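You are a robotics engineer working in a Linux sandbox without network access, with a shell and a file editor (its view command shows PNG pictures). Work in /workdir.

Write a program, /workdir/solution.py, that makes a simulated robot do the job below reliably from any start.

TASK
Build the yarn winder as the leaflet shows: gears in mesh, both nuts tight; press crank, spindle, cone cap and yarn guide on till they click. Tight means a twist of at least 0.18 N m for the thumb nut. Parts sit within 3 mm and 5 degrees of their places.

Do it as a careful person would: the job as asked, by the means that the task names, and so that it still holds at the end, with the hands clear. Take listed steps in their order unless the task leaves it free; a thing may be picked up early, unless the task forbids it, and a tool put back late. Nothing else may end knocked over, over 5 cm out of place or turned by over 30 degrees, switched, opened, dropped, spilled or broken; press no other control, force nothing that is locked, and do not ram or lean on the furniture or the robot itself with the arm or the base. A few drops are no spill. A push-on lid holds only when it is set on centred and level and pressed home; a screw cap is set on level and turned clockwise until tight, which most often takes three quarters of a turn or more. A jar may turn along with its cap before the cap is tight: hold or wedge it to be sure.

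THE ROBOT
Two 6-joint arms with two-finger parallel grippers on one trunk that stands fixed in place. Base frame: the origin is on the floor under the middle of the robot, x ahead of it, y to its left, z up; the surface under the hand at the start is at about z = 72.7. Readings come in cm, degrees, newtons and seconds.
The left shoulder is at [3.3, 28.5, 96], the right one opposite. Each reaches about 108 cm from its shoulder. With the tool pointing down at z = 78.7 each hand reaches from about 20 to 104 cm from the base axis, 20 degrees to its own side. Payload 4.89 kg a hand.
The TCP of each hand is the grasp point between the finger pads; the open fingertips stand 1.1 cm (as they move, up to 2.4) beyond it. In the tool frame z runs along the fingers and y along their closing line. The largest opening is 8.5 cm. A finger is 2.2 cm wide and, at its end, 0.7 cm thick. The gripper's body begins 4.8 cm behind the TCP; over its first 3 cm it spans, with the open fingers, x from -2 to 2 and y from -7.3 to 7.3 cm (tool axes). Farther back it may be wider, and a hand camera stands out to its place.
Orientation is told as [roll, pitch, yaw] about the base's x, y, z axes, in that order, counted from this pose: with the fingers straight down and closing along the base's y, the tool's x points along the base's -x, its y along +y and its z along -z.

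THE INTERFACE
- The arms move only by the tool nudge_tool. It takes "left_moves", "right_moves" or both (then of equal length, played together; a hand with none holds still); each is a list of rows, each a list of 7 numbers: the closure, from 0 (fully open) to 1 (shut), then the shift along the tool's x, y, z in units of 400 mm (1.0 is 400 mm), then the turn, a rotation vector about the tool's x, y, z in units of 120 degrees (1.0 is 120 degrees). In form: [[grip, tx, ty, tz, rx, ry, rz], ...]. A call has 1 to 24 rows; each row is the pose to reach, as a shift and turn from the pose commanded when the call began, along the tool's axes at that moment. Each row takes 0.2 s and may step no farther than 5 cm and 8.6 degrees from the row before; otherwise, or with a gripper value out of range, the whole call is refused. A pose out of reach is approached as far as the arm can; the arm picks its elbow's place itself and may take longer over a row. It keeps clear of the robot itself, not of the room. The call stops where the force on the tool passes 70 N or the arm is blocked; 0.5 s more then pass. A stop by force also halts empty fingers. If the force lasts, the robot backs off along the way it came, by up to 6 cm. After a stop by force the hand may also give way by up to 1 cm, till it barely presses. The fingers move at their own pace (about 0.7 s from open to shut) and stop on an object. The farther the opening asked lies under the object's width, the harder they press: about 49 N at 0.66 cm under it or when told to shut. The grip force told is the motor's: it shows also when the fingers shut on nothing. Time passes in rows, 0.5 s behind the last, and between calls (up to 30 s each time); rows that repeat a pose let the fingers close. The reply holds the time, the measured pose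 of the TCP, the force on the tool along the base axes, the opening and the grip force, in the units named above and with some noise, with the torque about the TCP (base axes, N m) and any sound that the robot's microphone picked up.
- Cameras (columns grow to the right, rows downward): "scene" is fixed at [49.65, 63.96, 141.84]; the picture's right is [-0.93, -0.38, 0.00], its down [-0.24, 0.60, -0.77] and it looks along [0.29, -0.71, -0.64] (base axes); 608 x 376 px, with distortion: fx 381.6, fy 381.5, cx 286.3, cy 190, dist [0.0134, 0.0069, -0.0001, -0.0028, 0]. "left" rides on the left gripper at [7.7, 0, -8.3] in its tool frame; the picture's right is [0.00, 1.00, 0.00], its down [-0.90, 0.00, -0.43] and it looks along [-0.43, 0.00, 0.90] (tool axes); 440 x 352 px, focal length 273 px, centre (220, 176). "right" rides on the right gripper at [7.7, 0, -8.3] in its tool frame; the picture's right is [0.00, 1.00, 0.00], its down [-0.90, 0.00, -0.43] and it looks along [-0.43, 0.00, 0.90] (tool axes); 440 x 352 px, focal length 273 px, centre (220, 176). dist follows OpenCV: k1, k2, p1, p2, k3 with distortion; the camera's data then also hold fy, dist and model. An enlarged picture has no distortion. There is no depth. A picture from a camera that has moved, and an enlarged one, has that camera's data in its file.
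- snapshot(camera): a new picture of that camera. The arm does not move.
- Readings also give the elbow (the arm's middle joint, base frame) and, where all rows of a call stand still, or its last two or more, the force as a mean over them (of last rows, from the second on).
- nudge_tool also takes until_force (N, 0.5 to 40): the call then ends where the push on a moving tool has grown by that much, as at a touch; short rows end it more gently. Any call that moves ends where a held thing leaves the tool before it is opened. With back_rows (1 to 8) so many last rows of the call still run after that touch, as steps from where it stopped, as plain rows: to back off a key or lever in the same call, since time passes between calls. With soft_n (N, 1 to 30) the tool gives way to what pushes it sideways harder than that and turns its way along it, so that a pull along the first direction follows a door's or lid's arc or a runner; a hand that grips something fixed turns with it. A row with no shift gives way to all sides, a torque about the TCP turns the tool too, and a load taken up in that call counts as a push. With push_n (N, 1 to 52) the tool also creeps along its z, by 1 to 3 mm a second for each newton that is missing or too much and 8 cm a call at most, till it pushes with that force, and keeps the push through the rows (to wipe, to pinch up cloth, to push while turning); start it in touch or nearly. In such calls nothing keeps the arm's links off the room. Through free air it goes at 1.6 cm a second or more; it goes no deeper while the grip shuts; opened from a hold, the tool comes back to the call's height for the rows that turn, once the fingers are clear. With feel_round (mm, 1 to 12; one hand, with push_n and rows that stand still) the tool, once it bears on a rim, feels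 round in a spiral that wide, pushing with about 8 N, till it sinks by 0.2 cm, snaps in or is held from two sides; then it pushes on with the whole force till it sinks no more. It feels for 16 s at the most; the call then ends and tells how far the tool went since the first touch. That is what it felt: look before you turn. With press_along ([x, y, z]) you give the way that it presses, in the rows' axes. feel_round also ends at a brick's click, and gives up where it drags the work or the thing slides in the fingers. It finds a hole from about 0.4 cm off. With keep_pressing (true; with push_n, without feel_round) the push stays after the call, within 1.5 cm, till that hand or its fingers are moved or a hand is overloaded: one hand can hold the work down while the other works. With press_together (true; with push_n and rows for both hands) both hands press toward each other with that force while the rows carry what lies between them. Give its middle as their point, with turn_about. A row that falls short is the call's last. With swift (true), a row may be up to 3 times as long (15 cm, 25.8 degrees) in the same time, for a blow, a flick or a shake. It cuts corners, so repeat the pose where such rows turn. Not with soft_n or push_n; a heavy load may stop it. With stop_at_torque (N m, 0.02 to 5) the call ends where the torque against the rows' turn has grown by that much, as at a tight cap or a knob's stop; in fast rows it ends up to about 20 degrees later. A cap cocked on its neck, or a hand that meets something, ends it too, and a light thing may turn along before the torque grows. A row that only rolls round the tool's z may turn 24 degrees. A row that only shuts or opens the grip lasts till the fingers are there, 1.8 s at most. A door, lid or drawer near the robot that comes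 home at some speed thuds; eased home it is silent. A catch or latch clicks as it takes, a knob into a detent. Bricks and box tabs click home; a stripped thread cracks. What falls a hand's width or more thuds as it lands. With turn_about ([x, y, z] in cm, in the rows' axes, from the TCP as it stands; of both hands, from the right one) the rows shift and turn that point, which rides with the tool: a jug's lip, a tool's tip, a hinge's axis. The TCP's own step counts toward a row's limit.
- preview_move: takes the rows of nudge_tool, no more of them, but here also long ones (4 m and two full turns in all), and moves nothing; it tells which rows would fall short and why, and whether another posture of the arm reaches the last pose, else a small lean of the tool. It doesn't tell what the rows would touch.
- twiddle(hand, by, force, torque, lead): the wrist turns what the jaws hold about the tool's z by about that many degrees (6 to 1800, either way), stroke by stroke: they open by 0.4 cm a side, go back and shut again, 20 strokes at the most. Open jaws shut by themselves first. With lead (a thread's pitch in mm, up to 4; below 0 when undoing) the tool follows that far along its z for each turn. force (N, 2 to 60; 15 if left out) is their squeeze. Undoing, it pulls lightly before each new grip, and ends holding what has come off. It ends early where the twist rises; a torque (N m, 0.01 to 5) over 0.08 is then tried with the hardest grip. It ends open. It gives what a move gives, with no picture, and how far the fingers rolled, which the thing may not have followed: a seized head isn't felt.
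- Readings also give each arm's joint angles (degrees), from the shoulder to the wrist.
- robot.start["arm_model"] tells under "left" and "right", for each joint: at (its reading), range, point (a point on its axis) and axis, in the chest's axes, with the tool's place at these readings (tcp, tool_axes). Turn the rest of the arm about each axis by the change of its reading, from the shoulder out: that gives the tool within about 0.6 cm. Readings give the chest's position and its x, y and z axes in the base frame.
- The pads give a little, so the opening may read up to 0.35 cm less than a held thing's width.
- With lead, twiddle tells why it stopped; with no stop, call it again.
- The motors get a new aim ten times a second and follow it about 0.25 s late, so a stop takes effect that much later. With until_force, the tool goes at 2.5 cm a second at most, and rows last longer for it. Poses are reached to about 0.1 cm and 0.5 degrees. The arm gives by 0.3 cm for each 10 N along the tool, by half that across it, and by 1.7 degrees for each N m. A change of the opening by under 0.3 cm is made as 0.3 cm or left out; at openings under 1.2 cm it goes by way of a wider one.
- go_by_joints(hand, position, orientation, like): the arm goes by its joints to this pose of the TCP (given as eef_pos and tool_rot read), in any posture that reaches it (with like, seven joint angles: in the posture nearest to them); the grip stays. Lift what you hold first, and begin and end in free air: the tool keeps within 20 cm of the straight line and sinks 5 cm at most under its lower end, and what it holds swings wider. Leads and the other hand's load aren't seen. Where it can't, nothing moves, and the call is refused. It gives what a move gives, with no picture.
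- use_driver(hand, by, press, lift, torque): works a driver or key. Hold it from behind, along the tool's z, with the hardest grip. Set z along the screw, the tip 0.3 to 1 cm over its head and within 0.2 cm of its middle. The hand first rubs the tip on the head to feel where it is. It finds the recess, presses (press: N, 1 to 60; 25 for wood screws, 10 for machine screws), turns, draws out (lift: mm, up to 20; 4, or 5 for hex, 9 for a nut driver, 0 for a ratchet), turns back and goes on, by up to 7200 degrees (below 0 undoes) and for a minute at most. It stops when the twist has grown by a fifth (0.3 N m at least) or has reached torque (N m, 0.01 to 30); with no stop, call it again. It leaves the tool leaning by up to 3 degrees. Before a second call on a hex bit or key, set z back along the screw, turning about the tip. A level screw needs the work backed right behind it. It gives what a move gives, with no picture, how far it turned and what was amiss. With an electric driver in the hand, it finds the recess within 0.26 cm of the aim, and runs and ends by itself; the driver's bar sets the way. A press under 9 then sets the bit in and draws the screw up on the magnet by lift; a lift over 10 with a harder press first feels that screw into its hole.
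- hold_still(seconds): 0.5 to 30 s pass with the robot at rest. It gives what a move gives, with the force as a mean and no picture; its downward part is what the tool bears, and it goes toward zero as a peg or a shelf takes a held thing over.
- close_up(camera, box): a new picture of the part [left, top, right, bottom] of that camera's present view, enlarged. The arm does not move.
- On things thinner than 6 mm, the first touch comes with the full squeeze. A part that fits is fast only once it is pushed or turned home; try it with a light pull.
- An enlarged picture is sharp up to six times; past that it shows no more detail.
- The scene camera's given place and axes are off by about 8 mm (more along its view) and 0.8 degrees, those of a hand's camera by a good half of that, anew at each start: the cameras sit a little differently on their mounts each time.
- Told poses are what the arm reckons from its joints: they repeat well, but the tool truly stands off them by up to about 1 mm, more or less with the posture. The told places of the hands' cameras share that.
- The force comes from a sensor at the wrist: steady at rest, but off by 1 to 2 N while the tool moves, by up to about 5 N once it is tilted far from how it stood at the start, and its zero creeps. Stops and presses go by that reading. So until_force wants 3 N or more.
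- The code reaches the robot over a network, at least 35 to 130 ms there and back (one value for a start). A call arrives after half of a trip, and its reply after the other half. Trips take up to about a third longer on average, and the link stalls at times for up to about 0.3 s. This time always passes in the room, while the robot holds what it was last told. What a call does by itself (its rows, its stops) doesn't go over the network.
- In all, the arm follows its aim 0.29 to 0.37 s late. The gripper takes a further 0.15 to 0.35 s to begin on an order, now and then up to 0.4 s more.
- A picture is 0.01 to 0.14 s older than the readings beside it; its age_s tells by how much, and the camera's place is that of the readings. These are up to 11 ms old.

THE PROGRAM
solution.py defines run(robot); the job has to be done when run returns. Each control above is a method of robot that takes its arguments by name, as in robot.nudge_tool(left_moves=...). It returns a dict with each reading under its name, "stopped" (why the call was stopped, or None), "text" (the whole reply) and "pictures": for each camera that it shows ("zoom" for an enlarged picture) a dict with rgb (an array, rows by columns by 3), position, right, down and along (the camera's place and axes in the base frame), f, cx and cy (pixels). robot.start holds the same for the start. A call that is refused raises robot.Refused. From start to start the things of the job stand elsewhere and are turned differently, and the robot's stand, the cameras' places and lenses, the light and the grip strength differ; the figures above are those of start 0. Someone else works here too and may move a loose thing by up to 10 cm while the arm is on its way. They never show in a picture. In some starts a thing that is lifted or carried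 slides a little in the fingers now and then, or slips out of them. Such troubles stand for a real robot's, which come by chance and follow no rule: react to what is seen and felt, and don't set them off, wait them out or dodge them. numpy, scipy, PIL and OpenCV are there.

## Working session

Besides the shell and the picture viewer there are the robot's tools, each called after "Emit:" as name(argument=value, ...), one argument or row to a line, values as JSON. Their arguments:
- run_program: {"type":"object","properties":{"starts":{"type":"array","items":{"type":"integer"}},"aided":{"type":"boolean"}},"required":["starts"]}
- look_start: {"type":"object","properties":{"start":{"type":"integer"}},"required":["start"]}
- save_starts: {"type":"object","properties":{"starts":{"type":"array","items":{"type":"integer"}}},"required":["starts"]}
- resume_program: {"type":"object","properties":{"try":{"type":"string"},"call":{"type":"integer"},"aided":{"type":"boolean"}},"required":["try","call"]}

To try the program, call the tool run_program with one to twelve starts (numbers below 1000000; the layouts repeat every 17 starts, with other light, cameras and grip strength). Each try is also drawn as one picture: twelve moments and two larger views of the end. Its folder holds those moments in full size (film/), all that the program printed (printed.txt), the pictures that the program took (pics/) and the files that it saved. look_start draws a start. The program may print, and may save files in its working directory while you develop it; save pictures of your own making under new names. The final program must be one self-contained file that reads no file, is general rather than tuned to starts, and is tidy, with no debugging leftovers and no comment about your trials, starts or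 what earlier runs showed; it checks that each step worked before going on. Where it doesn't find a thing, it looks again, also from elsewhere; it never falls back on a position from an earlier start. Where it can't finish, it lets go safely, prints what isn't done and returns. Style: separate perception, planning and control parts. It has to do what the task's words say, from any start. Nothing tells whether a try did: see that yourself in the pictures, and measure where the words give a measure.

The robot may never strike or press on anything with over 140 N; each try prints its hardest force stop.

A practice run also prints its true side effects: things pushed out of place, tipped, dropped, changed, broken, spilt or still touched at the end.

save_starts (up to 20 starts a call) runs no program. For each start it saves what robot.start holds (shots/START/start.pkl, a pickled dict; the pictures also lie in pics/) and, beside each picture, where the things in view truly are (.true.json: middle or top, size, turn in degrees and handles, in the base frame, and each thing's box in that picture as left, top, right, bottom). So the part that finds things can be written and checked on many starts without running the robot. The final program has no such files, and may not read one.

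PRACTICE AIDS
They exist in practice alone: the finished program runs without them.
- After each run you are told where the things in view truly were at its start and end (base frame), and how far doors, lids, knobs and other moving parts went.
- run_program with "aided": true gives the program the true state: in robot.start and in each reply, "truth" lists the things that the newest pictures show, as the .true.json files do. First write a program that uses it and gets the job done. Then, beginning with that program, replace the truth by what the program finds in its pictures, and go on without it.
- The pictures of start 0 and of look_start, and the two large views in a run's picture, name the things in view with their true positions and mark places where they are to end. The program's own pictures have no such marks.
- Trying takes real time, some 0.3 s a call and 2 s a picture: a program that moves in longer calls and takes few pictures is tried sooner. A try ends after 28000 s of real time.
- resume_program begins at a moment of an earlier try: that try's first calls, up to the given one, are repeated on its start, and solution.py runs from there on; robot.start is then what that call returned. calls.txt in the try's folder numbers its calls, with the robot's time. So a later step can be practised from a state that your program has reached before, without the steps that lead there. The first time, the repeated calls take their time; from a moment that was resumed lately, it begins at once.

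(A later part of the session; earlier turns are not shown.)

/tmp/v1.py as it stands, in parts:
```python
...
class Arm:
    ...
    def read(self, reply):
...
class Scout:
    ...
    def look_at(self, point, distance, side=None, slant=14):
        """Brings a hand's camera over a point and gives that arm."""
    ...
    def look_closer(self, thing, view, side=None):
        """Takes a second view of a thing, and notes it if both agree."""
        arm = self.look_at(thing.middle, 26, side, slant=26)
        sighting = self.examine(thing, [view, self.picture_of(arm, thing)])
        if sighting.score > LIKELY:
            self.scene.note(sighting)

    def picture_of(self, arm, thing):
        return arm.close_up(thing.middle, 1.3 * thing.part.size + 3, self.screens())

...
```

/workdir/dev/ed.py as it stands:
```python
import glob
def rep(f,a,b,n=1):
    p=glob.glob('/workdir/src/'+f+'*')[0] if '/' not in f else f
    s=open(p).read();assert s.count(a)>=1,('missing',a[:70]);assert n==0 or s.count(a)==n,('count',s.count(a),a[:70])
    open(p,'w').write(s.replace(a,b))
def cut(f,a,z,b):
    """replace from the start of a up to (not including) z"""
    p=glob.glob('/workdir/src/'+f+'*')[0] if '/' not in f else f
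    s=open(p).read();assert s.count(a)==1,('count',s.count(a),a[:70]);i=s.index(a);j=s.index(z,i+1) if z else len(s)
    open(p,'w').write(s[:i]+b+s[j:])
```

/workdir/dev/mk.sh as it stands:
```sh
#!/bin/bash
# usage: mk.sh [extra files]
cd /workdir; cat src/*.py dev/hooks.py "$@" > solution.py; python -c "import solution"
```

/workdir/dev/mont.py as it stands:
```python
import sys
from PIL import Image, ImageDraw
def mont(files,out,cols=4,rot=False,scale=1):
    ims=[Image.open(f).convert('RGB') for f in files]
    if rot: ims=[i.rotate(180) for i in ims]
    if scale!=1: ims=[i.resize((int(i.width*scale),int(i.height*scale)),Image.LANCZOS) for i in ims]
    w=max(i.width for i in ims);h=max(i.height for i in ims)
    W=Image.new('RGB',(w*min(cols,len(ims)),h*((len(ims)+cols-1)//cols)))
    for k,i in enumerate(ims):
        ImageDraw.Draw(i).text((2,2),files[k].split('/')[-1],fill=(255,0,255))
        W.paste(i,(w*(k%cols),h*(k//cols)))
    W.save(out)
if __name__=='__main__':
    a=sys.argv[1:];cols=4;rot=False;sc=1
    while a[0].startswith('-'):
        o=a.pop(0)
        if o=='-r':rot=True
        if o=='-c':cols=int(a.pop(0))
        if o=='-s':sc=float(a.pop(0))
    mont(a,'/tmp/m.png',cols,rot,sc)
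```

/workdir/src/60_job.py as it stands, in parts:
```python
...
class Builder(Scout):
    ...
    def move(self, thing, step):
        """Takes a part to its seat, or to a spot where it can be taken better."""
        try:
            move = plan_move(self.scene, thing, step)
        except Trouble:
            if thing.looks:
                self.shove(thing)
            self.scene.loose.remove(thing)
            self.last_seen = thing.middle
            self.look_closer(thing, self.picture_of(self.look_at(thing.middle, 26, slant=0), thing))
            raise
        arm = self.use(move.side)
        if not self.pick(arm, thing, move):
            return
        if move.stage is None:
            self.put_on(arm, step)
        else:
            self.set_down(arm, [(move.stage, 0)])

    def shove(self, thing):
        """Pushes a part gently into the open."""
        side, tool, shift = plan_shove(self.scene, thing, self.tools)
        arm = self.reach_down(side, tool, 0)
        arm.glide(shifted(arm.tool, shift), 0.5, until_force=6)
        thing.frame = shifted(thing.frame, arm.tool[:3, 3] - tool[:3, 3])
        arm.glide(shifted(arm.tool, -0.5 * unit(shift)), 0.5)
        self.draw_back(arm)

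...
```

Emit:
run_program(
  starts=[101,102,103,104,105,106,107,108,109,110,111,112],
)

```text
start 101: the program ran to its end; ended at 1313 s after 738 calls; force stops 0; side effects: none; picture: runs/024_start101/film.png
truly, at the start (base frame, cm): large gear middle [70.0, 11.2, 76.3], turned 168.0 degrees; idler gear middle [69.7, 24.3, 74.5], turned -18.0 degrees; small gear middle [69.1, -7.0, 76.3], turned 135.0 degrees; spacer sleeve middle [92.0, 11.8, 74.6], turned -94.0 degrees; spacer sleeve middle [66.2, 0.8, 74.6], turned 78.0 degrees; bridge plate middle [94.2, -8.3, 75.3], turned -89.0 degrees; yarn cone middle [85.0, -38.6, 77.1], turned 9.0 degrees; thumb nut middle [71.1, -15.8, 74.4], turned 48.0 degrees; thumb nut middle [90.2, -30.3, 74.4], turned -39.0 degrees; crank middle [101.3, 19.0, 74.5], turned 22.0 degrees; cone spindle middle [73.3, -23.9, 75.5], turned 13.0 degrees; cone cap middle [82.6, -53.2, 73.6], turned -94.0 degrees; yarn guide middle [94.1, -41.3, 80.8], turned -89.0 degrees; pate can middle [68.3, 37.9, 74.5], turned -89.0 degrees; catnip tin middle [68.2, 46.9, 74.8], turned -89.0 degrees; toy fish middle [78.5, 38.0, 74.1], turned -4.0 degrees
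truly, at the end (base frame, cm): large gear middle [82.7, -2.5, 78.6], turned 150.0 degrees; idler gear middle [82.7, -8.2, 76.8], turned -92.0 degrees; small gear middle [82.8, -12.0, 78.6], turned 139.0 degrees; spacer sleeve middle [82.7, 3.1, 76.9], turned -164.0 degrees; spacer sleeve middle [82.8, -16.3, 76.9], turned 144.0 degrees; bridge plate middle [82.8, -6.7, 78.2], turned -90.0 degrees; yarn cone middle [82.7, -12.0, 86.1], turned 28.0 degrees; thumb nut middle [82.7, 3.1, 79.2], turned 49.0 degrees; thumb nut middle [82.8, -16.2, 79.3], turned -12.0 degrees; crank middle [82.7, -0.5, 82.6], turned -91.0 degrees; cone spindle middle [82.8, -12.0, 85.6], turned -142.0 degrees; cone cap middle [82.8, -12.0, 90.4], turned -73.0 degrees; yarn guide middle [82.9, -20.2, 81.5], turned -89.0 degrees
truly, parts that move: small brown carton right bottom flap turns from 90 (shut) to 0 (open) degrees: -0 at the start, -0 to -0 on the way, -0 at the end
The large gear is on.
The idler gear is on.
The small gear is on.
The spacer sleeve is on.
Trying again, as the fingers have not got the part.
Trying again, as the spacer sleeve is not where it was seen.
The spacer sleeve is on.
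The bridge plate is on.
The thumb nut is on.
The thumb nut is on.
The crank is on.
The spindle is on.
The yarn cone is on.
The cone cap is on.
The yarn guide is on.

start 102: the program ran to its end; ended at 1070 s after 635 calls; force stops 0; side effects: none; picture: runs/024_start102/film.png
truly, at the start (base frame, cm): large gear middle [80.9, 21.3, 77.4], turned -136.0 degrees; idler gear middle [68.3, 31.9, 75.6], turned 164.0 degrees; small gear middle [60.8, 16.4, 77.4], turned 48.0 degrees; spacer sleeve middle [90.9, 25.4, 75.7], turned -48.0 degrees; spacer sleeve middle [91.1, 21.4, 75.7], turned 34.0 degrees; bridge plate middle [87.5, -7.7, 76.4], turned -94.0 degrees; yarn cone middle [86.1, -45.8, 78.2], turned -21.0 degrees; thumb nut middle [64.3, -13.8, 75.5], turned -32.0 degrees; thumb nut middle [61.4, -3.5, 75.5], turned 51.0 degrees; crank middle [69.4, 17.1, 76.1], turned -103.0 degrees; cone spindle middle [70.2, -29.9, 76.7], turned -137.0 degrees; cone cap middle [75.9, -42.0, 75.6], turned 144.0 degrees; yarn guide middle [84.6, -40.6, 81.9], turned -94.0 degrees; winder base middle [76.0, -6.8, 78.1], turned -94.0 degrees; green project board middle [74.5, -6.7, 75.1], turned -94.0 degrees; pate can middle [65.5, 40.5, 75.6], turned -94.0 degrees
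truly, at the end (base frame, cm): large gear middle [76.4, -0.8, 79.7], turned -159.0 degrees; idler gear middle [76.0, -6.6, 77.9], turned 37.0 degrees; small gear middle [75.7, -10.5, 79.7], turned 25.0 degrees; spacer sleeve middle [75.4, -14.6, 78.0], turned -138.0 degrees; spacer sleeve middle [76.7, 4.6, 78.0], turned 4.0 degrees; bridge plate middle [76.1, -5.0, 79.3], turned -94.0 degrees; yarn cone middle [75.6, -10.5, 87.2], turned 4.0 degrees; thumb nut middle [76.8, 4.6, 80.4], turned 24.0 degrees; crank middle [76.5, 1.1, 83.7], turned -93.0 degrees; cone spindle middle [75.7, -10.5, 86.7], turned 114.0 degrees; cone cap middle [75.7, -10.5, 91.5], turned 174.0 degrees; yarn guide middle [75.2, -18.6, 82.7], turned -94.0 degrees; pate can middle [65.5, 40.5, 75.6], turned -94.0 degrees; treat box middle [76.4, 48.8, 75.7], turned -91.0 degrees
The large gear is on.
The idler gear is on.
The small gear is on.
The spacer sleeve is on.
The spacer sleeve is on.
The bridge plate is on.
The thumb nut is on.
The thumb nut is on.
The crank is on.
The spindle is on.
The yarn cone is on.
The cone cap is on.
The yarn guide is on.

start 103: the program ran to its end; ended at 595 s after 349 calls; force stops 0; side effects: none; picture: runs/024_start103/film.png
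truly, at the start (base frame, cm): large gear middle [68.3, 41.0, 77.1], turned 7.0 degrees; idler gear middle [62.0, 9.4, 75.3], turned 50.0 degrees; small gear middle [60.2, 22.0, 77.1], turned -134.0 degrees; spacer sleeve middle [92.5, 44.8, 74.4], turned 99.0 degrees; spacer sleeve middle [66.0, 51.9, 74.6], turned 167.0 degrees; bridge plate middle [89.0, 12.3, 76.0], turned -84.0 degrees; yarn cone middle [82.5, -24.6, 77.8], turned 105.0 degrees; thumb nut middle [69.2, -12.1, 75.1], turned -11.0 degrees; thumb nut middle [59.8, -1.8, 75.1], turned -89.0 degrees; crank middle [79.8, 42.8, 75.7], turned -102.0 degrees; cone spindle middle [77.0, -7.8, 77.2], turned 111.0 degrees; cone cap middle [66.4, -20.4, 75.2], turned 84.0 degrees; yarn guide middle [92.0, -20.5, 81.6], turned -84.0 degrees; pate can middle [59.0, 55.9, 75.2], turned -84.0 degrees; catnip tin middle [58.0, 64.9, 75.5], turned -84.0 degrees; toy fish middle [69.1, 57.0, 74.8], turned 1.0 degrees
truly, at the end (base frame, cm): large gear middle [76.9, 17.1, 79.4], turned -20.0 degrees; idler gear middle [77.6, 11.3, 77.6], turned -14.0 degrees; small gear middle [78.0, 7.5, 79.4], turned -144.0 degrees; spacer sleeve middle [92.5, 44.8, 74.4], turned 99.0 degrees; spacer sleeve middle [66.0, 51.9, 74.6], turned 167.0 degrees; bridge plate middle [89.0, 12.3, 76.0], turned -84.0 degrees; yarn cone middle [82.5, -24.6, 77.8], turned 105.0 degrees; thumb nut middle [69.2, -12.1, 75.1], turned -11.0 degrees; thumb nut middle [59.8, -1.8, 75.1], turned -89.0 degrees; crank middle [79.8, 42.8, 75.7], turned -102.0 degrees; cone spindle middle [76.6, -7.9, 77.1], turned -168.0 degrees; cone cap middle [66.4, -20.4, 75.2], turned 84.0 degrees; yarn guide middle [92.0, -20.5, 81.6], turned -84.0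 degrees; pate can middle [59.0, 55.9, 75.2], turned -84.0 degrees; toy fish middle [69.1, 57.0, 74.8], turned 1.0 degrees; treat box middle [68.3, 66.0, 75.3], turned -81.0 degrees
truly, parts that move: small brown carton right bottom flap turns from 90 (shut) to 0 (open) degrees: -0 at the start, -0 to -0 on the way, -0 at the end
The large gear is on.
The idler gear is on.
The small gear is on.
Trying again, as the spacer sleeve lies out of the fingers' reach.
Trying again, as the spacer sleeve lies out of the fingers' reach.
Trying again, as the spacer sleeve lies out of the fingers' reach.
Trying again, as the spacer sleeve lies out of the fingers' reach.
Trying again, as the spacer sleeve lies out of the fingers' reach.
Trying again, as the spacer sleeve lies out of the fingers' reach.
Trying again, as the spacer sleeve lies out of the fingers' reach.
Trying again, as the spacer sleeve lies out of the fingers' reach.
Trying again, as the spacer sleeve lies out of the fingers' reach.
Trying again, as the spacer sleeve lies out of the fingers' reach.
Trying again, as the spacer sleeve lies out of the fingers' reach.
Trying again, as the spacer sleeve lies out of the fingers' reach.
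Trying again, as the spacer sleeve lies out of the fingers' reach.
Trying again, as the spacer sleeve lies out of the fingers' reach.
Trying again, as the spacer sleeve lies out of the fingers' reach.
Trying again, as the spacer sleeve lies out of the fingers' reach.
Giving up, as the spacer sleeve would not go on.
The spacer sleeve is not on.
The spacer sleeve is not on.
The bridge plate is not on.
The thumb nut is not on.
The thumb nut is not on.
The crank is not on.
The spindle is not on.
The yarn cone is not on.
The cone cap is not on.
The yarn guide is not on.

start 104: the program ran to its end; ended at 1115 s after 685 calls; force stops 0; side effects: none; picture: runs/024_start104/film.png
truly, at the start (base frame, cm): large gear middle [67.5, -26.8, 77.1], turned 85.0 degrees; idler gear middle [85.3, -1.5, 75.3], turned 79.0 degrees; small gear middle [92.8, -11.3, 77.1], turned -148.0 degrees; spacer sleeve middle [64.9, -15.7, 75.4], turned 31.0 degrees; spacer sleeve middle [70.5, -2.8, 75.4], turned 177.0 degrees; bridge plate middle [92.6, -32.8, 76.1], turned -104.0 degrees; yarn cone middle [91.5, -69.9, 77.0], turned -47.0 degrees; thumb nut middle [69.0, -38.0, 75.2], turned -124.0 degrees; thumb nut middle [81.7, -55.6, 75.2], turned 89.0 degrees; crank middle [95.2, -3.9, 75.8], turned -25.0 degrees; cone spindle middle [74.1, -53.1, 76.4], turned -91.0 degrees; cone cap middle [58.6, -60.9, 75.3], turned 57.0 degrees; yarn guide middle [84.1, -64.7, 81.6], turned -104.0 degrees; pate can middle [79.2, 18.5, 75.3], turned -104.0 degrees
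truly, at the end (base frame, cm): large gear middle [82.9, -24.2, 79.4], turned 88.0 degrees; idler gear middle [81.5, -29.8, 77.6], turned 127.0 degrees; small gear middle [80.5, -33.5, 79.4], turned -165.0 degrees; spacer sleeve middle [84.3, -18.9, 77.7], turned 81.0 degrees; spacer sleeve middle [79.5, -37.6, 77.7], turned -133.0 degrees; bridge plate middle [81.9, -28.3, 79.0], turned -104.0 degrees; yarn cone middle [80.6, -33.5, 86.9], turned -31.0 degrees; thumb nut middle [84.3, -18.9, 80.1], turned -92.0 degrees; thumb nut middle [79.5, -37.6, 80.1], turned 63.0 degrees; crank middle [83.4, -22.3, 83.4], turned -104.0 degrees; cone spindle middle [80.5, -33.5, 86.4], turned -169.0 degrees; cone cap middle [80.5, -33.5, 91.2], turned 81.0 degrees; yarn guide middle [78.6, -41.4, 82.4], turned -104.0 degrees
Trying again, as no grasp brings the large gear to its place.
The large gear is on.
The idler gear is on.
The small gear is on.
The spacer sleeve is on.
The spacer sleeve is on.
The bridge plate is on.
The thumb nut is on.
The thumb nut is on.
The crank is on.
The spindle is on.
Trying again, as the yarn cone has left the fingers.
The yarn cone is on.
The cone cap is on.
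The yarn guide is on.

start 105: the program ran to its end; ended at 1238 s after 751 calls; force stops 0; side effects: none; picture: runs/024_start105/film.png
truly, at the start (base frame, cm): large gear middle [57.5, 42.5, 76.7], turned 179.0 degrees; idler gear middle [76.8, 63.1, 74.9], turned -163.0 degrees; small gear middle [88.9, 45.5, 76.7], turned -132.0 degrees; spacer sleeve middle [67.3, 52.8, 74.9], turned 47.0 degrees; spacer sleeve middle [78.0, 48.1, 74.9], turned -29.0 degrees; bridge plate middle [90.1, 25.3, 75.6], turned -80.0 degrees; yarn cone middle [70.3, -12.0, 77.4], turned 130.0 degrees; thumb nut middle [69.5, 14.3, 74.7], turned 31.0 degrees; thumb nut middle [61.1, 12.4, 74.7], turned -108.0 degrees; crank middle [69.1, 61.2, 75.0], turned -63.0 degrees; cone spindle middle [78.2, 0.8, 75.9], turned 118.0 degrees; cone cap middle [82.6, -20.7, 73.9], turned 53.0 degrees; yarn guide middle [95.7, -7.2, 81.2], turned -80.0 degrees; pate can middle [56.7, 66.4, 74.8], turned -80.0 degrees; winder base middle [78.8, 23.2, 77.3], turned -80.0 degrees; toy fish middle [66.7, 68.3, 74.4], turned 5.0 degrees
truly, at the end (base frame, cm): large gear middle [77.7, 29.1, 79.0], turned 178.0 degrees; idler gear middle [78.8, 23.4, 77.2], turned -149.0 degrees; small gear middle [79.5, 19.6, 79.0], turned -139.0 degrees; spacer sleeve middle [80.2, 15.6, 77.2], turned -43.0 degrees; spacer sleeve middle [76.7, 34.5, 77.2], turned -118.0 degrees; bridge plate middle [78.5, 25.1, 78.5], turned -79.0 degrees; yarn cone middle [79.5, 19.6, 86.5], turned 160.0 degrees; thumb nut middle [76.7, 34.5, 79.6], turned 33.0 degrees; thumb nut middle [80.2, 15.6, 79.6], turned -148.0 degrees; crank middle [77.3, 31.0, 83.0], turned -78.0 degrees; cone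 spindle middle [79.5, 19.6, 86.0], turned -97.0 degrees; cone cap middle [79.5, 19.6, 90.8], turned -174.0 degrees; yarn guide middle [81.0, 11.6, 81.9], turned -80.0 degrees; pate can middle [56.7, 66.4, 74.8], turned -80.0 degrees; toy fish middle [66.7, 68.3, 74.4], turned 5.0 degrees
Trying again, as the fingers have not got the part.
Trying again, as the large gear is not where it was seen.
Trying again, as the large gear has left the fingers.
The large gear is on.
The idler gear is on.
The small gear is on.
The spacer sleeve is on.
The spacer sleeve is on.
The bridge plate is on.
The thumb nut is on.
The thumb nut is on.
The crank is on.
The spindle is on.
The yarn cone is on.
The cone cap is on.
The yarn guide is on.

start 106: the program ran to its end; ended at 1239 s after 706 calls; force stops 0; side effects: none; picture: runs/024_start106/film.png
truly, at the start (base frame, cm): large gear middle [76.2, 17.6, 77.3], turned 10.0 degrees; idler gear middle [97.2, 28.9, 75.5], turned -4.0 degrees; small gear middle [84.0, 36.2, 76.6], turned -14.0 degrees; spacer sleeve middle [94.8, 6.1, 75.5], turned -118.0 degrees; spacer sleeve middle [69.3, 8.7, 75.5], turned 121.0 degrees; bridge plate middle [92.6, -8.5, 76.2], turned -97.0 degrees; yarn cone middle [72.9, -48.3, 77.6], turned -26.0 degrees; thumb nut middle [70.1, -25.9, 75.3], turned -160.0 degrees; thumb nut middle [63.5, -2.5, 75.3], turned 129.0 degrees; crank middle [66.6, 23.6, 75.9], turned -128.0 degrees; cone spindle middle [77.6, -27.8, 79.7], turned -97.0 degrees; cone cap middle [59.1, -44.2, 75.4], turned -63.0 degrees; yarn guide middle [88.1, -41.2, 81.8], turned -97.0 degrees; pate can middle [73.1, 40.8, 75.4], turned -97.0 degrees; toy fish middle [83.2, 39.6, 75.0], turned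 -12.0 degrees; winder base middle [81.2, -7.1, 77.9], turned -97.0 degrees
truly, at the end (base frame, cm): large gear middle [81.9, -1.1, 79.6], turned -7.0 degrees; idler gear middle [81.2, -6.9, 77.8], turned -87.0 degrees; small gear middle [80.7, -10.7, 79.6], turned -126.0 degrees; spacer sleeve middle [82.5, 4.4, 77.8], turned -151.0 degrees; bridge plate middle [81.3, -5.3, 79.1], turned -97.0 degrees; yarn cone middle [80.7, -10.7, 87.0], turned 122.0 degrees; thumb nut middle [82.5, 4.3, 80.2], turned 130.0 degrees; crank middle [82.1, 0.8, 83.5], turned -98.0 degrees; cone spindle middle [80.7, -10.7, 86.5], turned -87.0 degrees; yarn guide middle [79.8, -18.8, 82.5], turned -97.0 degrees; pate can middle [73.1, 40.8, 75.4], turned -97.0 degrees
The large gear is on.
Trying again, as the fingers have not got the part.
Trying again, as the idler gear is not where it was seen.
Trying again, as the idler gear has left the fingers.
The idler gear is on.
The small gear is on.
The spacer sleeve is on.
The spacer sleeve is on.
The bridge plate is on.
The thumb nut is on.
The thumb nut is on.
The crank is on.
The spindle is on.
Trying again, as the yarn cone has left the fingers.
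The yarn cone is on.
The cone cap is on.
The yarn guide is on.

start 107: the program ran to its end; ended at 1195 s after 680 calls; force stops 0; side effects: none; picture: runs/024_start107/film.png
truly, at the start (base frame, cm): large gear middle [66.5, -1.1, 76.0], turned -118.0 degrees; idler gear middle [67.4, 15.9, 74.2], turned -34.0 degrees; small gear middle [81.2, 16.0, 76.0], turned 179.0 degrees; spacer sleeve middle [69.7, 8.0, 74.3], turned -94.0 degrees; spacer sleeve middle [96.2, 13.0, 74.3], turned 136.0 degrees; bridge plate middle [92.3, -1.5, 75.0], turned -92.0 degrees; yarn cone middle [81.5, -35.8, 76.8], turned 19.0 degrees; thumb nut middle [67.7, -14.6, 74.1], turned -107.0 degrees; thumb nut middle [92.6, -18.6, 74.1], turned 71.0 degrees; crank middle [91.5, 37.0, 74.6], turned -82.0 degrees; cone spindle middle [74.4, -23.6, 75.3], turned -113.0 degrees; cone cap middle [66.8, -38.2, 74.2], turned -124.0 degrees; yarn guide middle [90.8, -34.5, 80.5], turned -92.0 degrees; pate can middle [68.4, 45.8, 74.2], turned -92.0 degrees; winder base middle [80.8, -1.2, 76.7], turned -92.0 degrees; green project board middle [79.3, -1.1, 73.7], turned -92.0 degrees
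truly, at the end (base frame, cm): large gear middle [80.9, 4.9, 78.3], turned -107.0 degrees; idler gear middle [80.7, -0.9, 76.5], turned -81.0 degrees; small gear middle [80.6, -4.7, 78.3], turned 177.0 degrees; spacer sleeve middle [81.1, 10.3, 76.6], turned -164.0 degrees; spacer sleeve middle [80.5, -8.9, 76.6], turned 76.0 degrees; bridge plate middle [80.8, 0.8, 77.9], turned -91.0 degrees; yarn cone middle [80.7, -4.7, 85.8], turned 40.0 degrees; thumb nut middle [81.1, 10.4, 79.0], turned -100.0 degrees; thumb nut middle [80.6, -8.9, 79.0], turned 105.0 degrees; crank middle [81.0, 6.8, 82.3], turned -91.0 degrees; cone spindle middle [80.6, -4.7, 85.3], turned -132.0 degrees; cone cap middle [80.6, -4.7, 90.1], turned -93.0 degrees; yarn guide middle [80.5, -12.9, 81.3], turned -91.0 degrees; catnip tin middle [68.7, 54.8, 74.5], turned -92.0 degrees; pate can middle [68.4, 45.8, 74.2], turned -92.0 degrees
The large gear is on.
The idler gear is on.
Trying again, as the fingers have not got the part.
Trying again, as the small gear is not where it was seen.
The small gear is on.
The spacer sleeve is on.
The spacer sleeve is on.
The bridge plate is on.
The thumb nut is on.
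The thumb nut is on.
The crank is on.
The spindle is on.
The yarn cone is on.
The cone cap is on.
The yarn guide is on.

start 108: the program ran to its end; ended at 1245 s after 740 calls; force stops 0; side effects: none; picture: runs/024_start108/film.png
truly, at the start (base frame, cm): large gear middle [76.0, 14.6, 75.8], turned 155.0 degrees; idler gear middle [90.9, 19.8, 74.0], turned -176.0 degrees; small gear middle [92.5, 9.8, 75.8], turned -166.0 degrees; spacer sleeve middle [73.0, 34.7, 73.3], turned 170.0 degrees; spacer sleeve middle [67.3, 4.9, 74.1], turned 134.0 degrees; bridge plate middle [90.0, -10.2, 74.8], turned -100.0 degrees; yarn cone middle [66.5, -48.8, 76.1], turned -8.0 degrees; thumb nut middle [64.9, -19.4, 73.9], turned -80.0 degrees; thumb nut middle [85.0, -33.3, 73.9], turned 169.0 degrees; crank middle [102.8, 19.8, 74.1], turned 145.0 degrees; cone spindle middle [63.8, -12.6, 75.0], turned -156.0 degrees; cone cap middle [66.8, -39.4, 74.0], turned 87.0 degrees; yarn guide middle [83.7, -42.5, 80.3], turned -100.0 degrees; pate can middle [73.2, 40.1, 74.0], turned -100.0 degrees; winder base middle [78.7, -8.1, 76.5], turned -100.0 degrees; green project board middle [77.2, -7.8, 73.5], turned -100.0 degrees
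truly, at the end (base frame, cm): large gear middle [79.7, -2.2, 78.1], turned 145.0 degrees; idler gear middle [78.7, -7.9, 76.3], turned 129.0 degrees; small gear middle [78.0, -11.6, 78.1], turned 170.0 degrees; spacer sleeve middle [77.3, -15.8, 76.4], turned -133.0 degrees; bridge plate middle [79.0, -6.3, 77.7], turned -100.0 degrees; yarn cone middle [78.0, -11.7, 85.6], turned 31.0 degrees; thumb nut middle [80.7, 3.2, 78.7], turned -28.0 degrees; thumb nut middle [77.3, -15.8, 78.8], turned 173.0 degrees; crank middle [80.0, -0.3, 82.1], turned -100.0 degrees; cone spindle middle [78.0, -11.6, 85.1], turned 125.0 degrees; cone cap middle [78.0, -11.6, 89.9], turned 106.0 degrees; yarn guide middle [76.6, -19.7, 81.0], turned -101.0 degrees
The large gear is on.
Trying again, as the fingers have met something.
Trying again, as the idler gear is not where it was seen.
The idler gear is on.
The small gear is on.
The spacer sleeve is on.
The spacer sleeve is on.
The bridge plate is on.
The thumb nut is on.
The thumb nut is on.
The crank is on.
The spindle is on.
The yarn cone is on.
The cone cap is on.
The yarn guide is on.

start 109: the program ran to its end; ended at 1156 s after 660 calls; force stops 0; side effects: none; picture: runs/024_start109/film.png
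truly, at the start (base frame, cm): large gear middle [86.5, 29.5, 75.8], turned -156.0 degrees; idler gear middle [72.3, 22.4, 74.0], turned -180.0 degrees; small gear middle [87.4, 12.2, 75.8], turned -42.0 degrees; spacer sleeve middle [63.3, -7.4, 74.0], turned -105.0 degrees; spacer sleeve middle [70.1, 14.8, 74.0], turned 156.0 degrees; bridge plate middle [83.2, -3.8, 74.7], turned -93.0 degrees; yarn cone middle [59.6, -40.5, 76.5], turned 151.0 degrees; thumb nut middle [59.6, -23.4, 73.8], turned 25.0 degrees; thumb nut middle [52.5, -4.6, 73.8], turned 122.0 degrees; crank middle [58.2, 12.0, 74.4], turned 48.0 degrees; cone spindle middle [69.5, -24.1, 78.2], turned -93.0 degrees; cone cap middle [74.2, -42.4, 73.9], turned 146.0 degrees; yarn guide middle [80.9, -36.8, 80.3], turned -93.0 degrees; winder base middle [71.7, -3.2, 76.4], turned -93.0 degrees; green project board middle [70.2, -3.1, 73.5], turned -93.0 degrees; pate can middle [60.3, 44.0, 73.9], turned -93.0 degrees
truly, at the end (base frame, cm): large gear middle [72.0, 2.8, 78.1], turned -170.0 degrees; idler gear middle [71.7, -3.0, 76.3], turned -144.0 degrees; small gear middle [71.5, -6.8, 78.1], turned -62.0 degrees; spacer sleeve middle [72.3, 8.3, 76.3], turned 150.0 degrees; bridge plate middle [71.8, -1.3, 77.6], turned -93.0 degrees; yarn cone middle [71.4, -6.7, 85.5], turned -177.0 degrees; thumb nut middle [72.3, 8.3, 78.7], turned 134.0 degrees; crank middle [72.1, 4.7, 82.0], turned -94.0 degrees; cone spindle middle [71.5, -6.8, 85.0], turned -81.0 degrees; cone cap middle [71.5, -6.8, 89.8], turned 173.0 degrees; yarn guide middle [71.1, -15.0, 81.0], turned -92.0 degrees; treat box middle [71.1, 52.4, 74.0], turned -90.0 degrees; toy fish middle [70.5, 43.4, 73.5], turned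 -8.0 degrees
Trying again, as the large gear has left the fingers.
Trying again, as the large gear has left the fingers.
The large gear is on.
The idler gear is on.
The small gear is on.
The spacer sleeve is on.
The spacer sleeve is on.
The bridge plate is on.
The thumb nut is on.
The thumb nut is on.
The crank is on.
The spindle is on.
The yarn cone is on.
The cone cap is on.
The yarn guide is on.

start 110: the program ran to its end; ended at 1221 s after 700 calls; force stops 0; side effects: none; picture: runs/024_start110/film.png
truly, at the start (base frame, cm): large gear middle [65.3, 26.7, 77.2], turned 61.0 degrees; idler gear middle [59.1, 13.3, 75.4], turned 32.0 degrees; small gear middle [83.6, 22.3, 77.2], turned 158.0 degrees; spacer sleeve middle [56.9, 3.0, 75.4], turned 83.0 degrees; spacer sleeve middle [74.4, 15.9, 75.4], turned -163.0 degrees; bridge plate middle [87.1, -9.1, 76.1], turned -93.0 degrees; yarn cone middle [58.1, -46.7, 77.9], turned -136.0 degrees; thumb nut middle [65.4, -22.4, 75.2], turned 76.0 degrees; thumb nut middle [90.5, -37.1, 75.2], turned -55.0 degrees; crank middle [91.9, 19.0, 75.8], turned 89.0 degrees; cone spindle middle [74.1, -27.2, 76.4], turned 164.0 degrees; cone cap middle [55.7, -41.0, 75.3], turned 86.0 degrees; yarn guide middle [85.0, -42.0, 81.7], turned -93.0 degrees; winder base middle [75.6, -8.5, 77.8], turned -93.0 degrees; green project board middle [74.1, -8.5, 74.9], turned -93.0 degrees; pate can middle [64.0, 38.6, 75.3], turned -93.0 degrees
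truly, at the end (base frame, cm): large gear middle [75.9, -2.5, 79.5], turned 36.0 degrees; idler gear middle [75.6, -8.3, 77.7], turned 77.0 degrees; small gear middle [75.5, -12.1, 79.5], turned 118.0 degrees; spacer sleeve middle [75.2, -16.3, 77.7], turned 133.0 degrees; spacer sleeve middle [76.2, 2.9, 77.7], turned 131.0 degrees; bridge plate middle [75.8, -6.6, 79.0], turned -93.0 degrees; yarn cone middle [75.5, -12.1, 86.9], turned -95.0 degrees; thumb nut middle [76.2, 3.0, 80.1], turned 109.0 degrees; thumb nut middle [75.2, -16.3, 80.1], turned -15.0 degrees; crank middle [76.0, -0.6, 83.4], turned -92.0 degrees; cone spindle middle [75.5, -12.1, 86.4], turned 90.0 degrees; cone cap middle [75.5, -12.1, 91.2], turned 117.0 degrees; yarn guide middle [75.1, -20.3, 82.4], turned -93.0 degrees; catnip tin middle [64.4, 47.6, 75.6], turned -93.0 degrees; pate can middle [64.0, 38.6, 75.3], turned -93.0 degrees; small brown carton back bottom flap middle [68.0, 65.9, 74.9], turned to 0.0 degrees (shut 90.0, open 0.0)
truly, parts that move: small brown carton back bottom flap turns from 90 (shut) to 0 (open) degrees: 0 at the start, 0 to 0 on the way, 0 at the end
The large gear is on.
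The idler gear is on.
The small gear is on.
The spacer sleeve is on.
The spacer sleeve is on.
Trying again, as the bridge plate has left the fingers.
The bridge plate is on.
The thumb nut is on.
The thumb nut is on.
The crank is on.
The spindle is on.
The yarn cone is on.
The cone cap is on.
The yarn guide is on.

start 111: the program ran to its end; ended at 1204 s after 704 calls; force stops 0; side effects: none; picture: runs/024_start111/film.png
truly, at the start (base frame, cm): large gear middle [81.1, 16.7, 76.8], turned -27.0 degrees; idler gear middle [78.1, 30.1, 75.0], turned 156.0 degrees; small gear middle [68.5, 3.8, 76.8], turned 1.0 degrees; spacer sleeve middle [71.4, 9.3, 75.1], turned 56.0 degrees; spacer sleeve middle [86.2, 32.3, 75.1], turned 72.0 degrees; bridge plate middle [97.8, -5.2, 75.8], turned -94.0 degrees; yarn cone middle [71.1, -42.2, 77.6], turned -170.0 degrees; thumb nut middle [71.6, -21.4, 74.9], turned 64.0 degrees; thumb nut middle [75.7, -7.7, 74.9], turned -109.0 degrees; crank middle [99.3, 17.6, 75.5], turned -180.0 degrees; cone spindle middle [83.0, -22.8, 76.1], turned -8.0 degrees; cone cap middle [68.6, -34.1, 75.0], turned 35.0 degrees; yarn guide middle [94.8, -38.1, 81.3], turned -94.0 degrees; winder base middle [86.4, -4.3, 77.5], turned -94.0 degrees; pate can middle [76.1, 43.1, 75.0], turned -94.0 degrees; green project board middle [84.9, -4.2, 74.5], turned -94.0 degrees
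truly, at the end (base frame, cm): large gear middle [86.9, 1.7, 79.1], turned -43.0 degrees; idler gear middle [86.4, -4.1, 77.3], turned 95.0 degrees; spacer sleeve middle [85.8, -12.1, 77.4], turned 93.0 degrees; bridge plate middle [86.6, -2.5, 78.7], turned -94.0 degrees; yarn cone middle [86.2, -7.9, 86.6], turned -147.0 degrees; thumb nut middle [85.8, -12.1, 79.8], turned 90.0 degrees; thumb nut middle [87.3, 7.2, 79.8], turned -108.0 degrees; crank middle [86.9, 3.6, 83.1], turned -92.0 degrees; cone spindle middle [86.1, -7.9, 86.1], turned 171.0 degrees; cone cap middle [86.1, -7.9, 90.9], turned 54.0 degrees; yarn guide middle [85.6, -16.1, 82.1], turned -94.0 degrees; catnip tin middle [76.8, 52.1, 75.3], turned -94.0 degrees; pate can middle [76.1, 43.1, 75.0], turned -94.0 degrees
The large gear is on.
The idler gear is on.
The small gear is on.
The spacer sleeve is on.
The spacer sleeve is on.
The bridge plate is on.
The thumb nut is on.
The thumb nut is on.
The crank is on.
The spindle is on.
The yarn cone is on.
The cone cap is on.
The yarn guide is on.

start 112: the program ran to its end; ended at 1052 s after 635 calls; force stops 0; side effects: none; picture: runs/024_start112/film.png
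truly, at the start (base frame, cm): large gear middle [73.2, 19.3, 76.9], turned -160.0 degrees; idler gear middle [59.3, -2.5, 75.1], turned -69.0 degrees; small gear middle [87.2, 14.4, 76.9], turned 131.0 degrees; spacer sleeve middle [65.5, 21.9, 75.2], turned -103.0 degrees; spacer sleeve middle [84.6, 1.0, 75.2], turned -168.0 degrees; bridge plate middle [81.0, -15.6, 75.9], turned -95.0 degrees; yarn cone middle [61.3, -46.2, 77.7], turned -79.0 degrees; thumb nut middle [59.2, -27.7, 75.0], turned -109.0 degrees; thumb nut middle [47.6, -51.9, 75.0], turned -28.0 degrees; crank middle [55.4, 7.3, 75.6], turned 80.0 degrees; cone spindle middle [66.1, -35.6, 76.1], turned 141.0 degrees; cone cap middle [54.6, -52.0, 75.1], turned -60.0 degrees; yarn guide middle [77.8, -48.5, 81.4], turned -95.0 degrees; pate can middle [59.7, 32.9, 75.1], turned -95.0 degrees; toy fish middle [69.9, 32.0, 74.7], turned -10.0 degrees; winder base middle [69.6, -14.7, 77.6], turned -95.0 degrees
truly, at the end (base frame, cm): large gear middle [70.1, -8.7, 79.2], turned 175.0 degrees; idler gear middle [69.5, -14.4, 77.4], turned -125.0 degrees; small gear middle [69.2, -18.3, 79.2], turned 86.0 degrees; spacer sleeve middle [68.9, -22.4, 77.5], turned -72.0 degrees; spacer sleeve middle [70.6, -3.2, 77.5], turned 121.0 degrees; bridge plate middle [69.7, -12.9, 78.8], turned -95.0 degrees; yarn cone middle [69.3, -18.3, 86.7], turned -53.0 degrees; thumb nut middle [70.6, -3.2, 79.9], turned -76.0 degrees; thumb nut middle [68.9, -22.4, 79.9], turned 68.0 degrees; crank middle [70.2, -6.8, 83.2], turned -94.0 degrees; cone spindle middle [69.2, -18.3, 86.2], turned 90.0 degrees; yarn guide middle [68.6, -26.4, 82.1], turned -97.0 degrees; pate can middle [59.7, 32.9, 75.1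], turned -95.0 degrees; treat box middle [70.7, 41.0, 75.2], turned -92.0 degrees; toy fish middle [69.9, 32.0, 74.7], turned -10.0 degrees
The large gear is on.
The idler gear is on.
The small gear is on.
The spacer sleeve is on.
The spacer sleeve is on.
The bridge plate is on.
The thumb nut is on.
The thumb nut is on.
The crank is on.
The spindle is on.
The yarn cone is on.
The cone cap is on.
The yarn guide is on.
```

```bash
cd /workdir && ls runs/024_start103 runs/024_start103/film; ls runs/024_start103/pics | wc -l; ls runs/024_start103/pics/*.png | tail -4; tail -5 runs/024_start103/calls.txt | cut -c1-200; python dev/mont.py -c 3 $(ls runs/024_start106/pics/*.png | tail -2 | head -1) $(ls runs/024_start112/pics/*.png | tail -2 | head -1) $(ls runs/024_start103/pics/*.png | tail -4)
```

```text
runs/024_start103:
calls.txt
film
film.png
pics
printed.txt
solution.py

runs/024_start103/film:
00_0s.png
01_29s.png
02_55s.png
03_80s.png
04_105s.png
05_134s.png
06_176s.png
07_220s.png
08_281s.png
09_358s.png
10_464s.png
11_595s.png
352
runs/024_start103/pics/384_zoom.png
runs/024_start103/pics/388_zoom.png
runs/024_start103/pics/391_zoom.png
runs/024_start103/pics/392_zoom.png
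345 578.1 s nudge_tool
346 579.2 s hold_still
347 579.3 s close_up
348 579.4 s close_up
349 595.0 s nudge_tool
```

View /tmp/m.png

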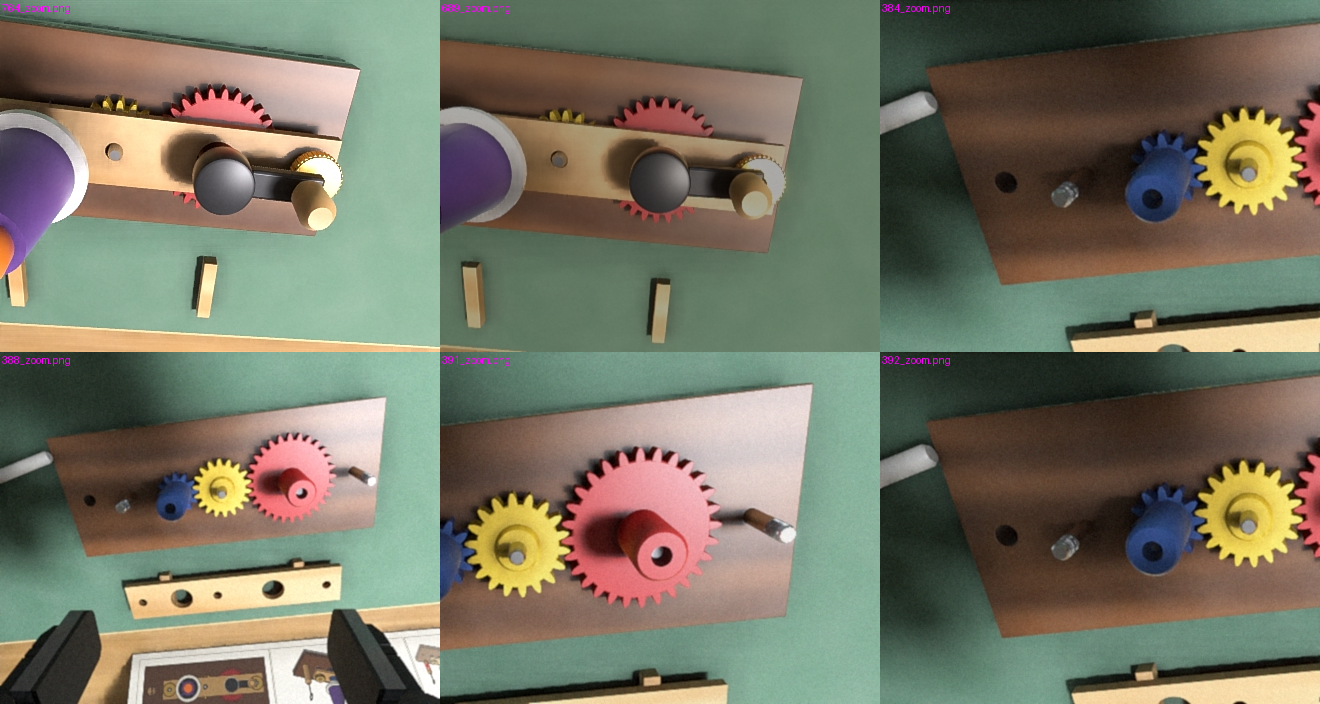

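View /workdir/runs/024_start112/film.png

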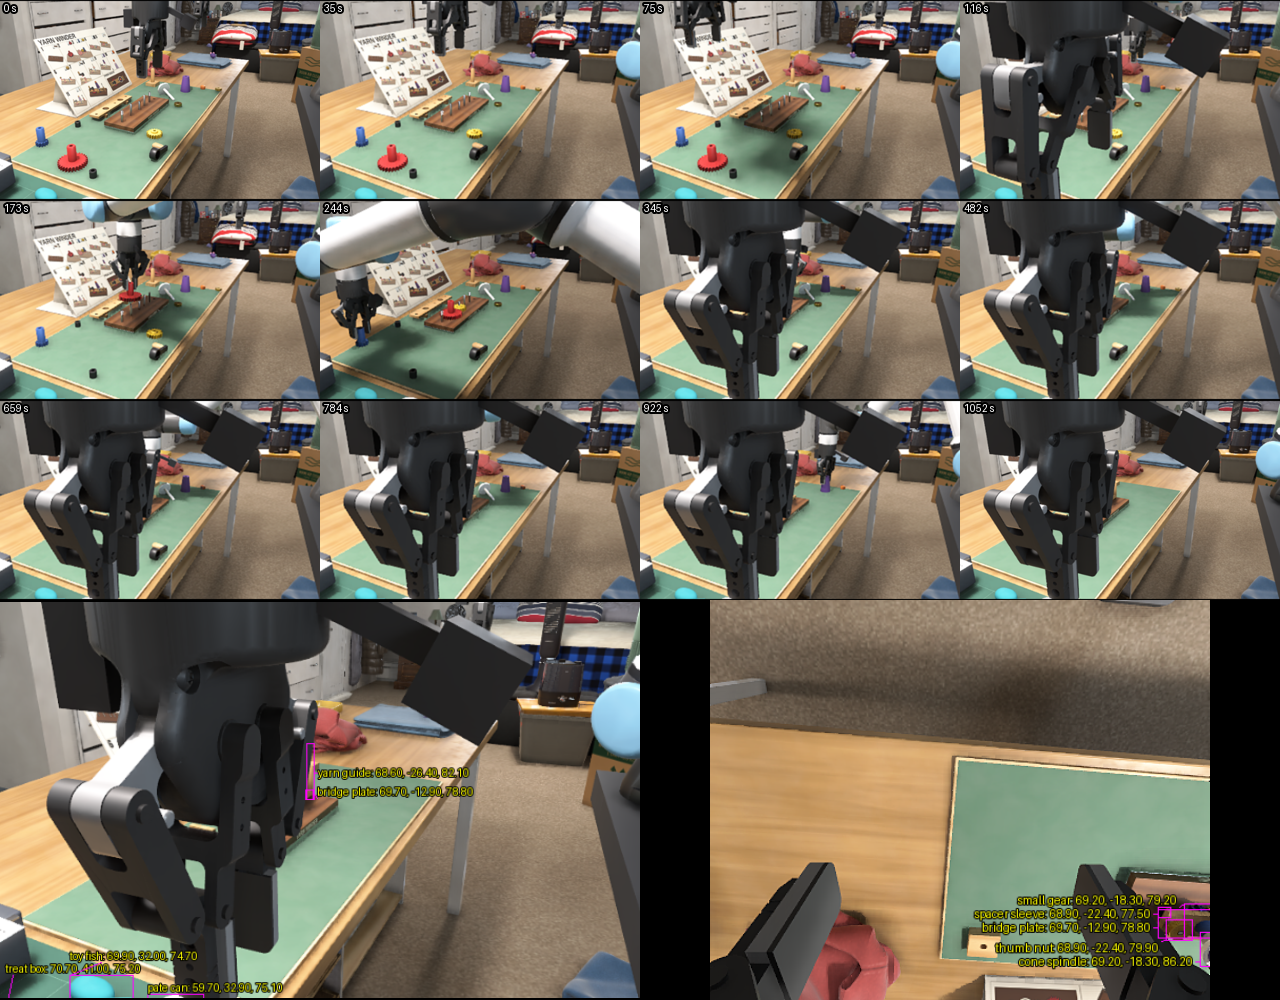

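```bash
cd /workdir && cat > /tmp/e.py <<'EOF'
exec(open('dev/ed.py').read())
rep('60','''            if thing.looks:
                self.shove(thing)
            self.scene.loose.remove(thing)
            self.last_seen = thing.middle
            self.look_closer(thing, self.picture_of(self.look_at(thing.middle, 26, slant=0), thing))
            raise
''','''            self.work_free(thing)
            raise
''')
rep('60','''    def shove(self, thing):''','''    def work_free(self, thing):
        """Looks anew at a part that no grasp fits; if that has not helped before, shoves it."""
        try:
            if thing.looks:
                self.shove(thing)
        finally:
            self.scene.loose.remove(thing)
            self.last_seen = thing.middle
        self.look_closer(thing, self.picture_of(self.look_at(thing.middle, 26, slant=0), thing))

    def shove(self, thing):''')
EOF
python /tmp/e.py; dev/mk.sh; python dev/mont.py -c 4 $(ls runs/024_start112/pics/*.png | tail -8 | head -4)
```

```text
(no output)
```

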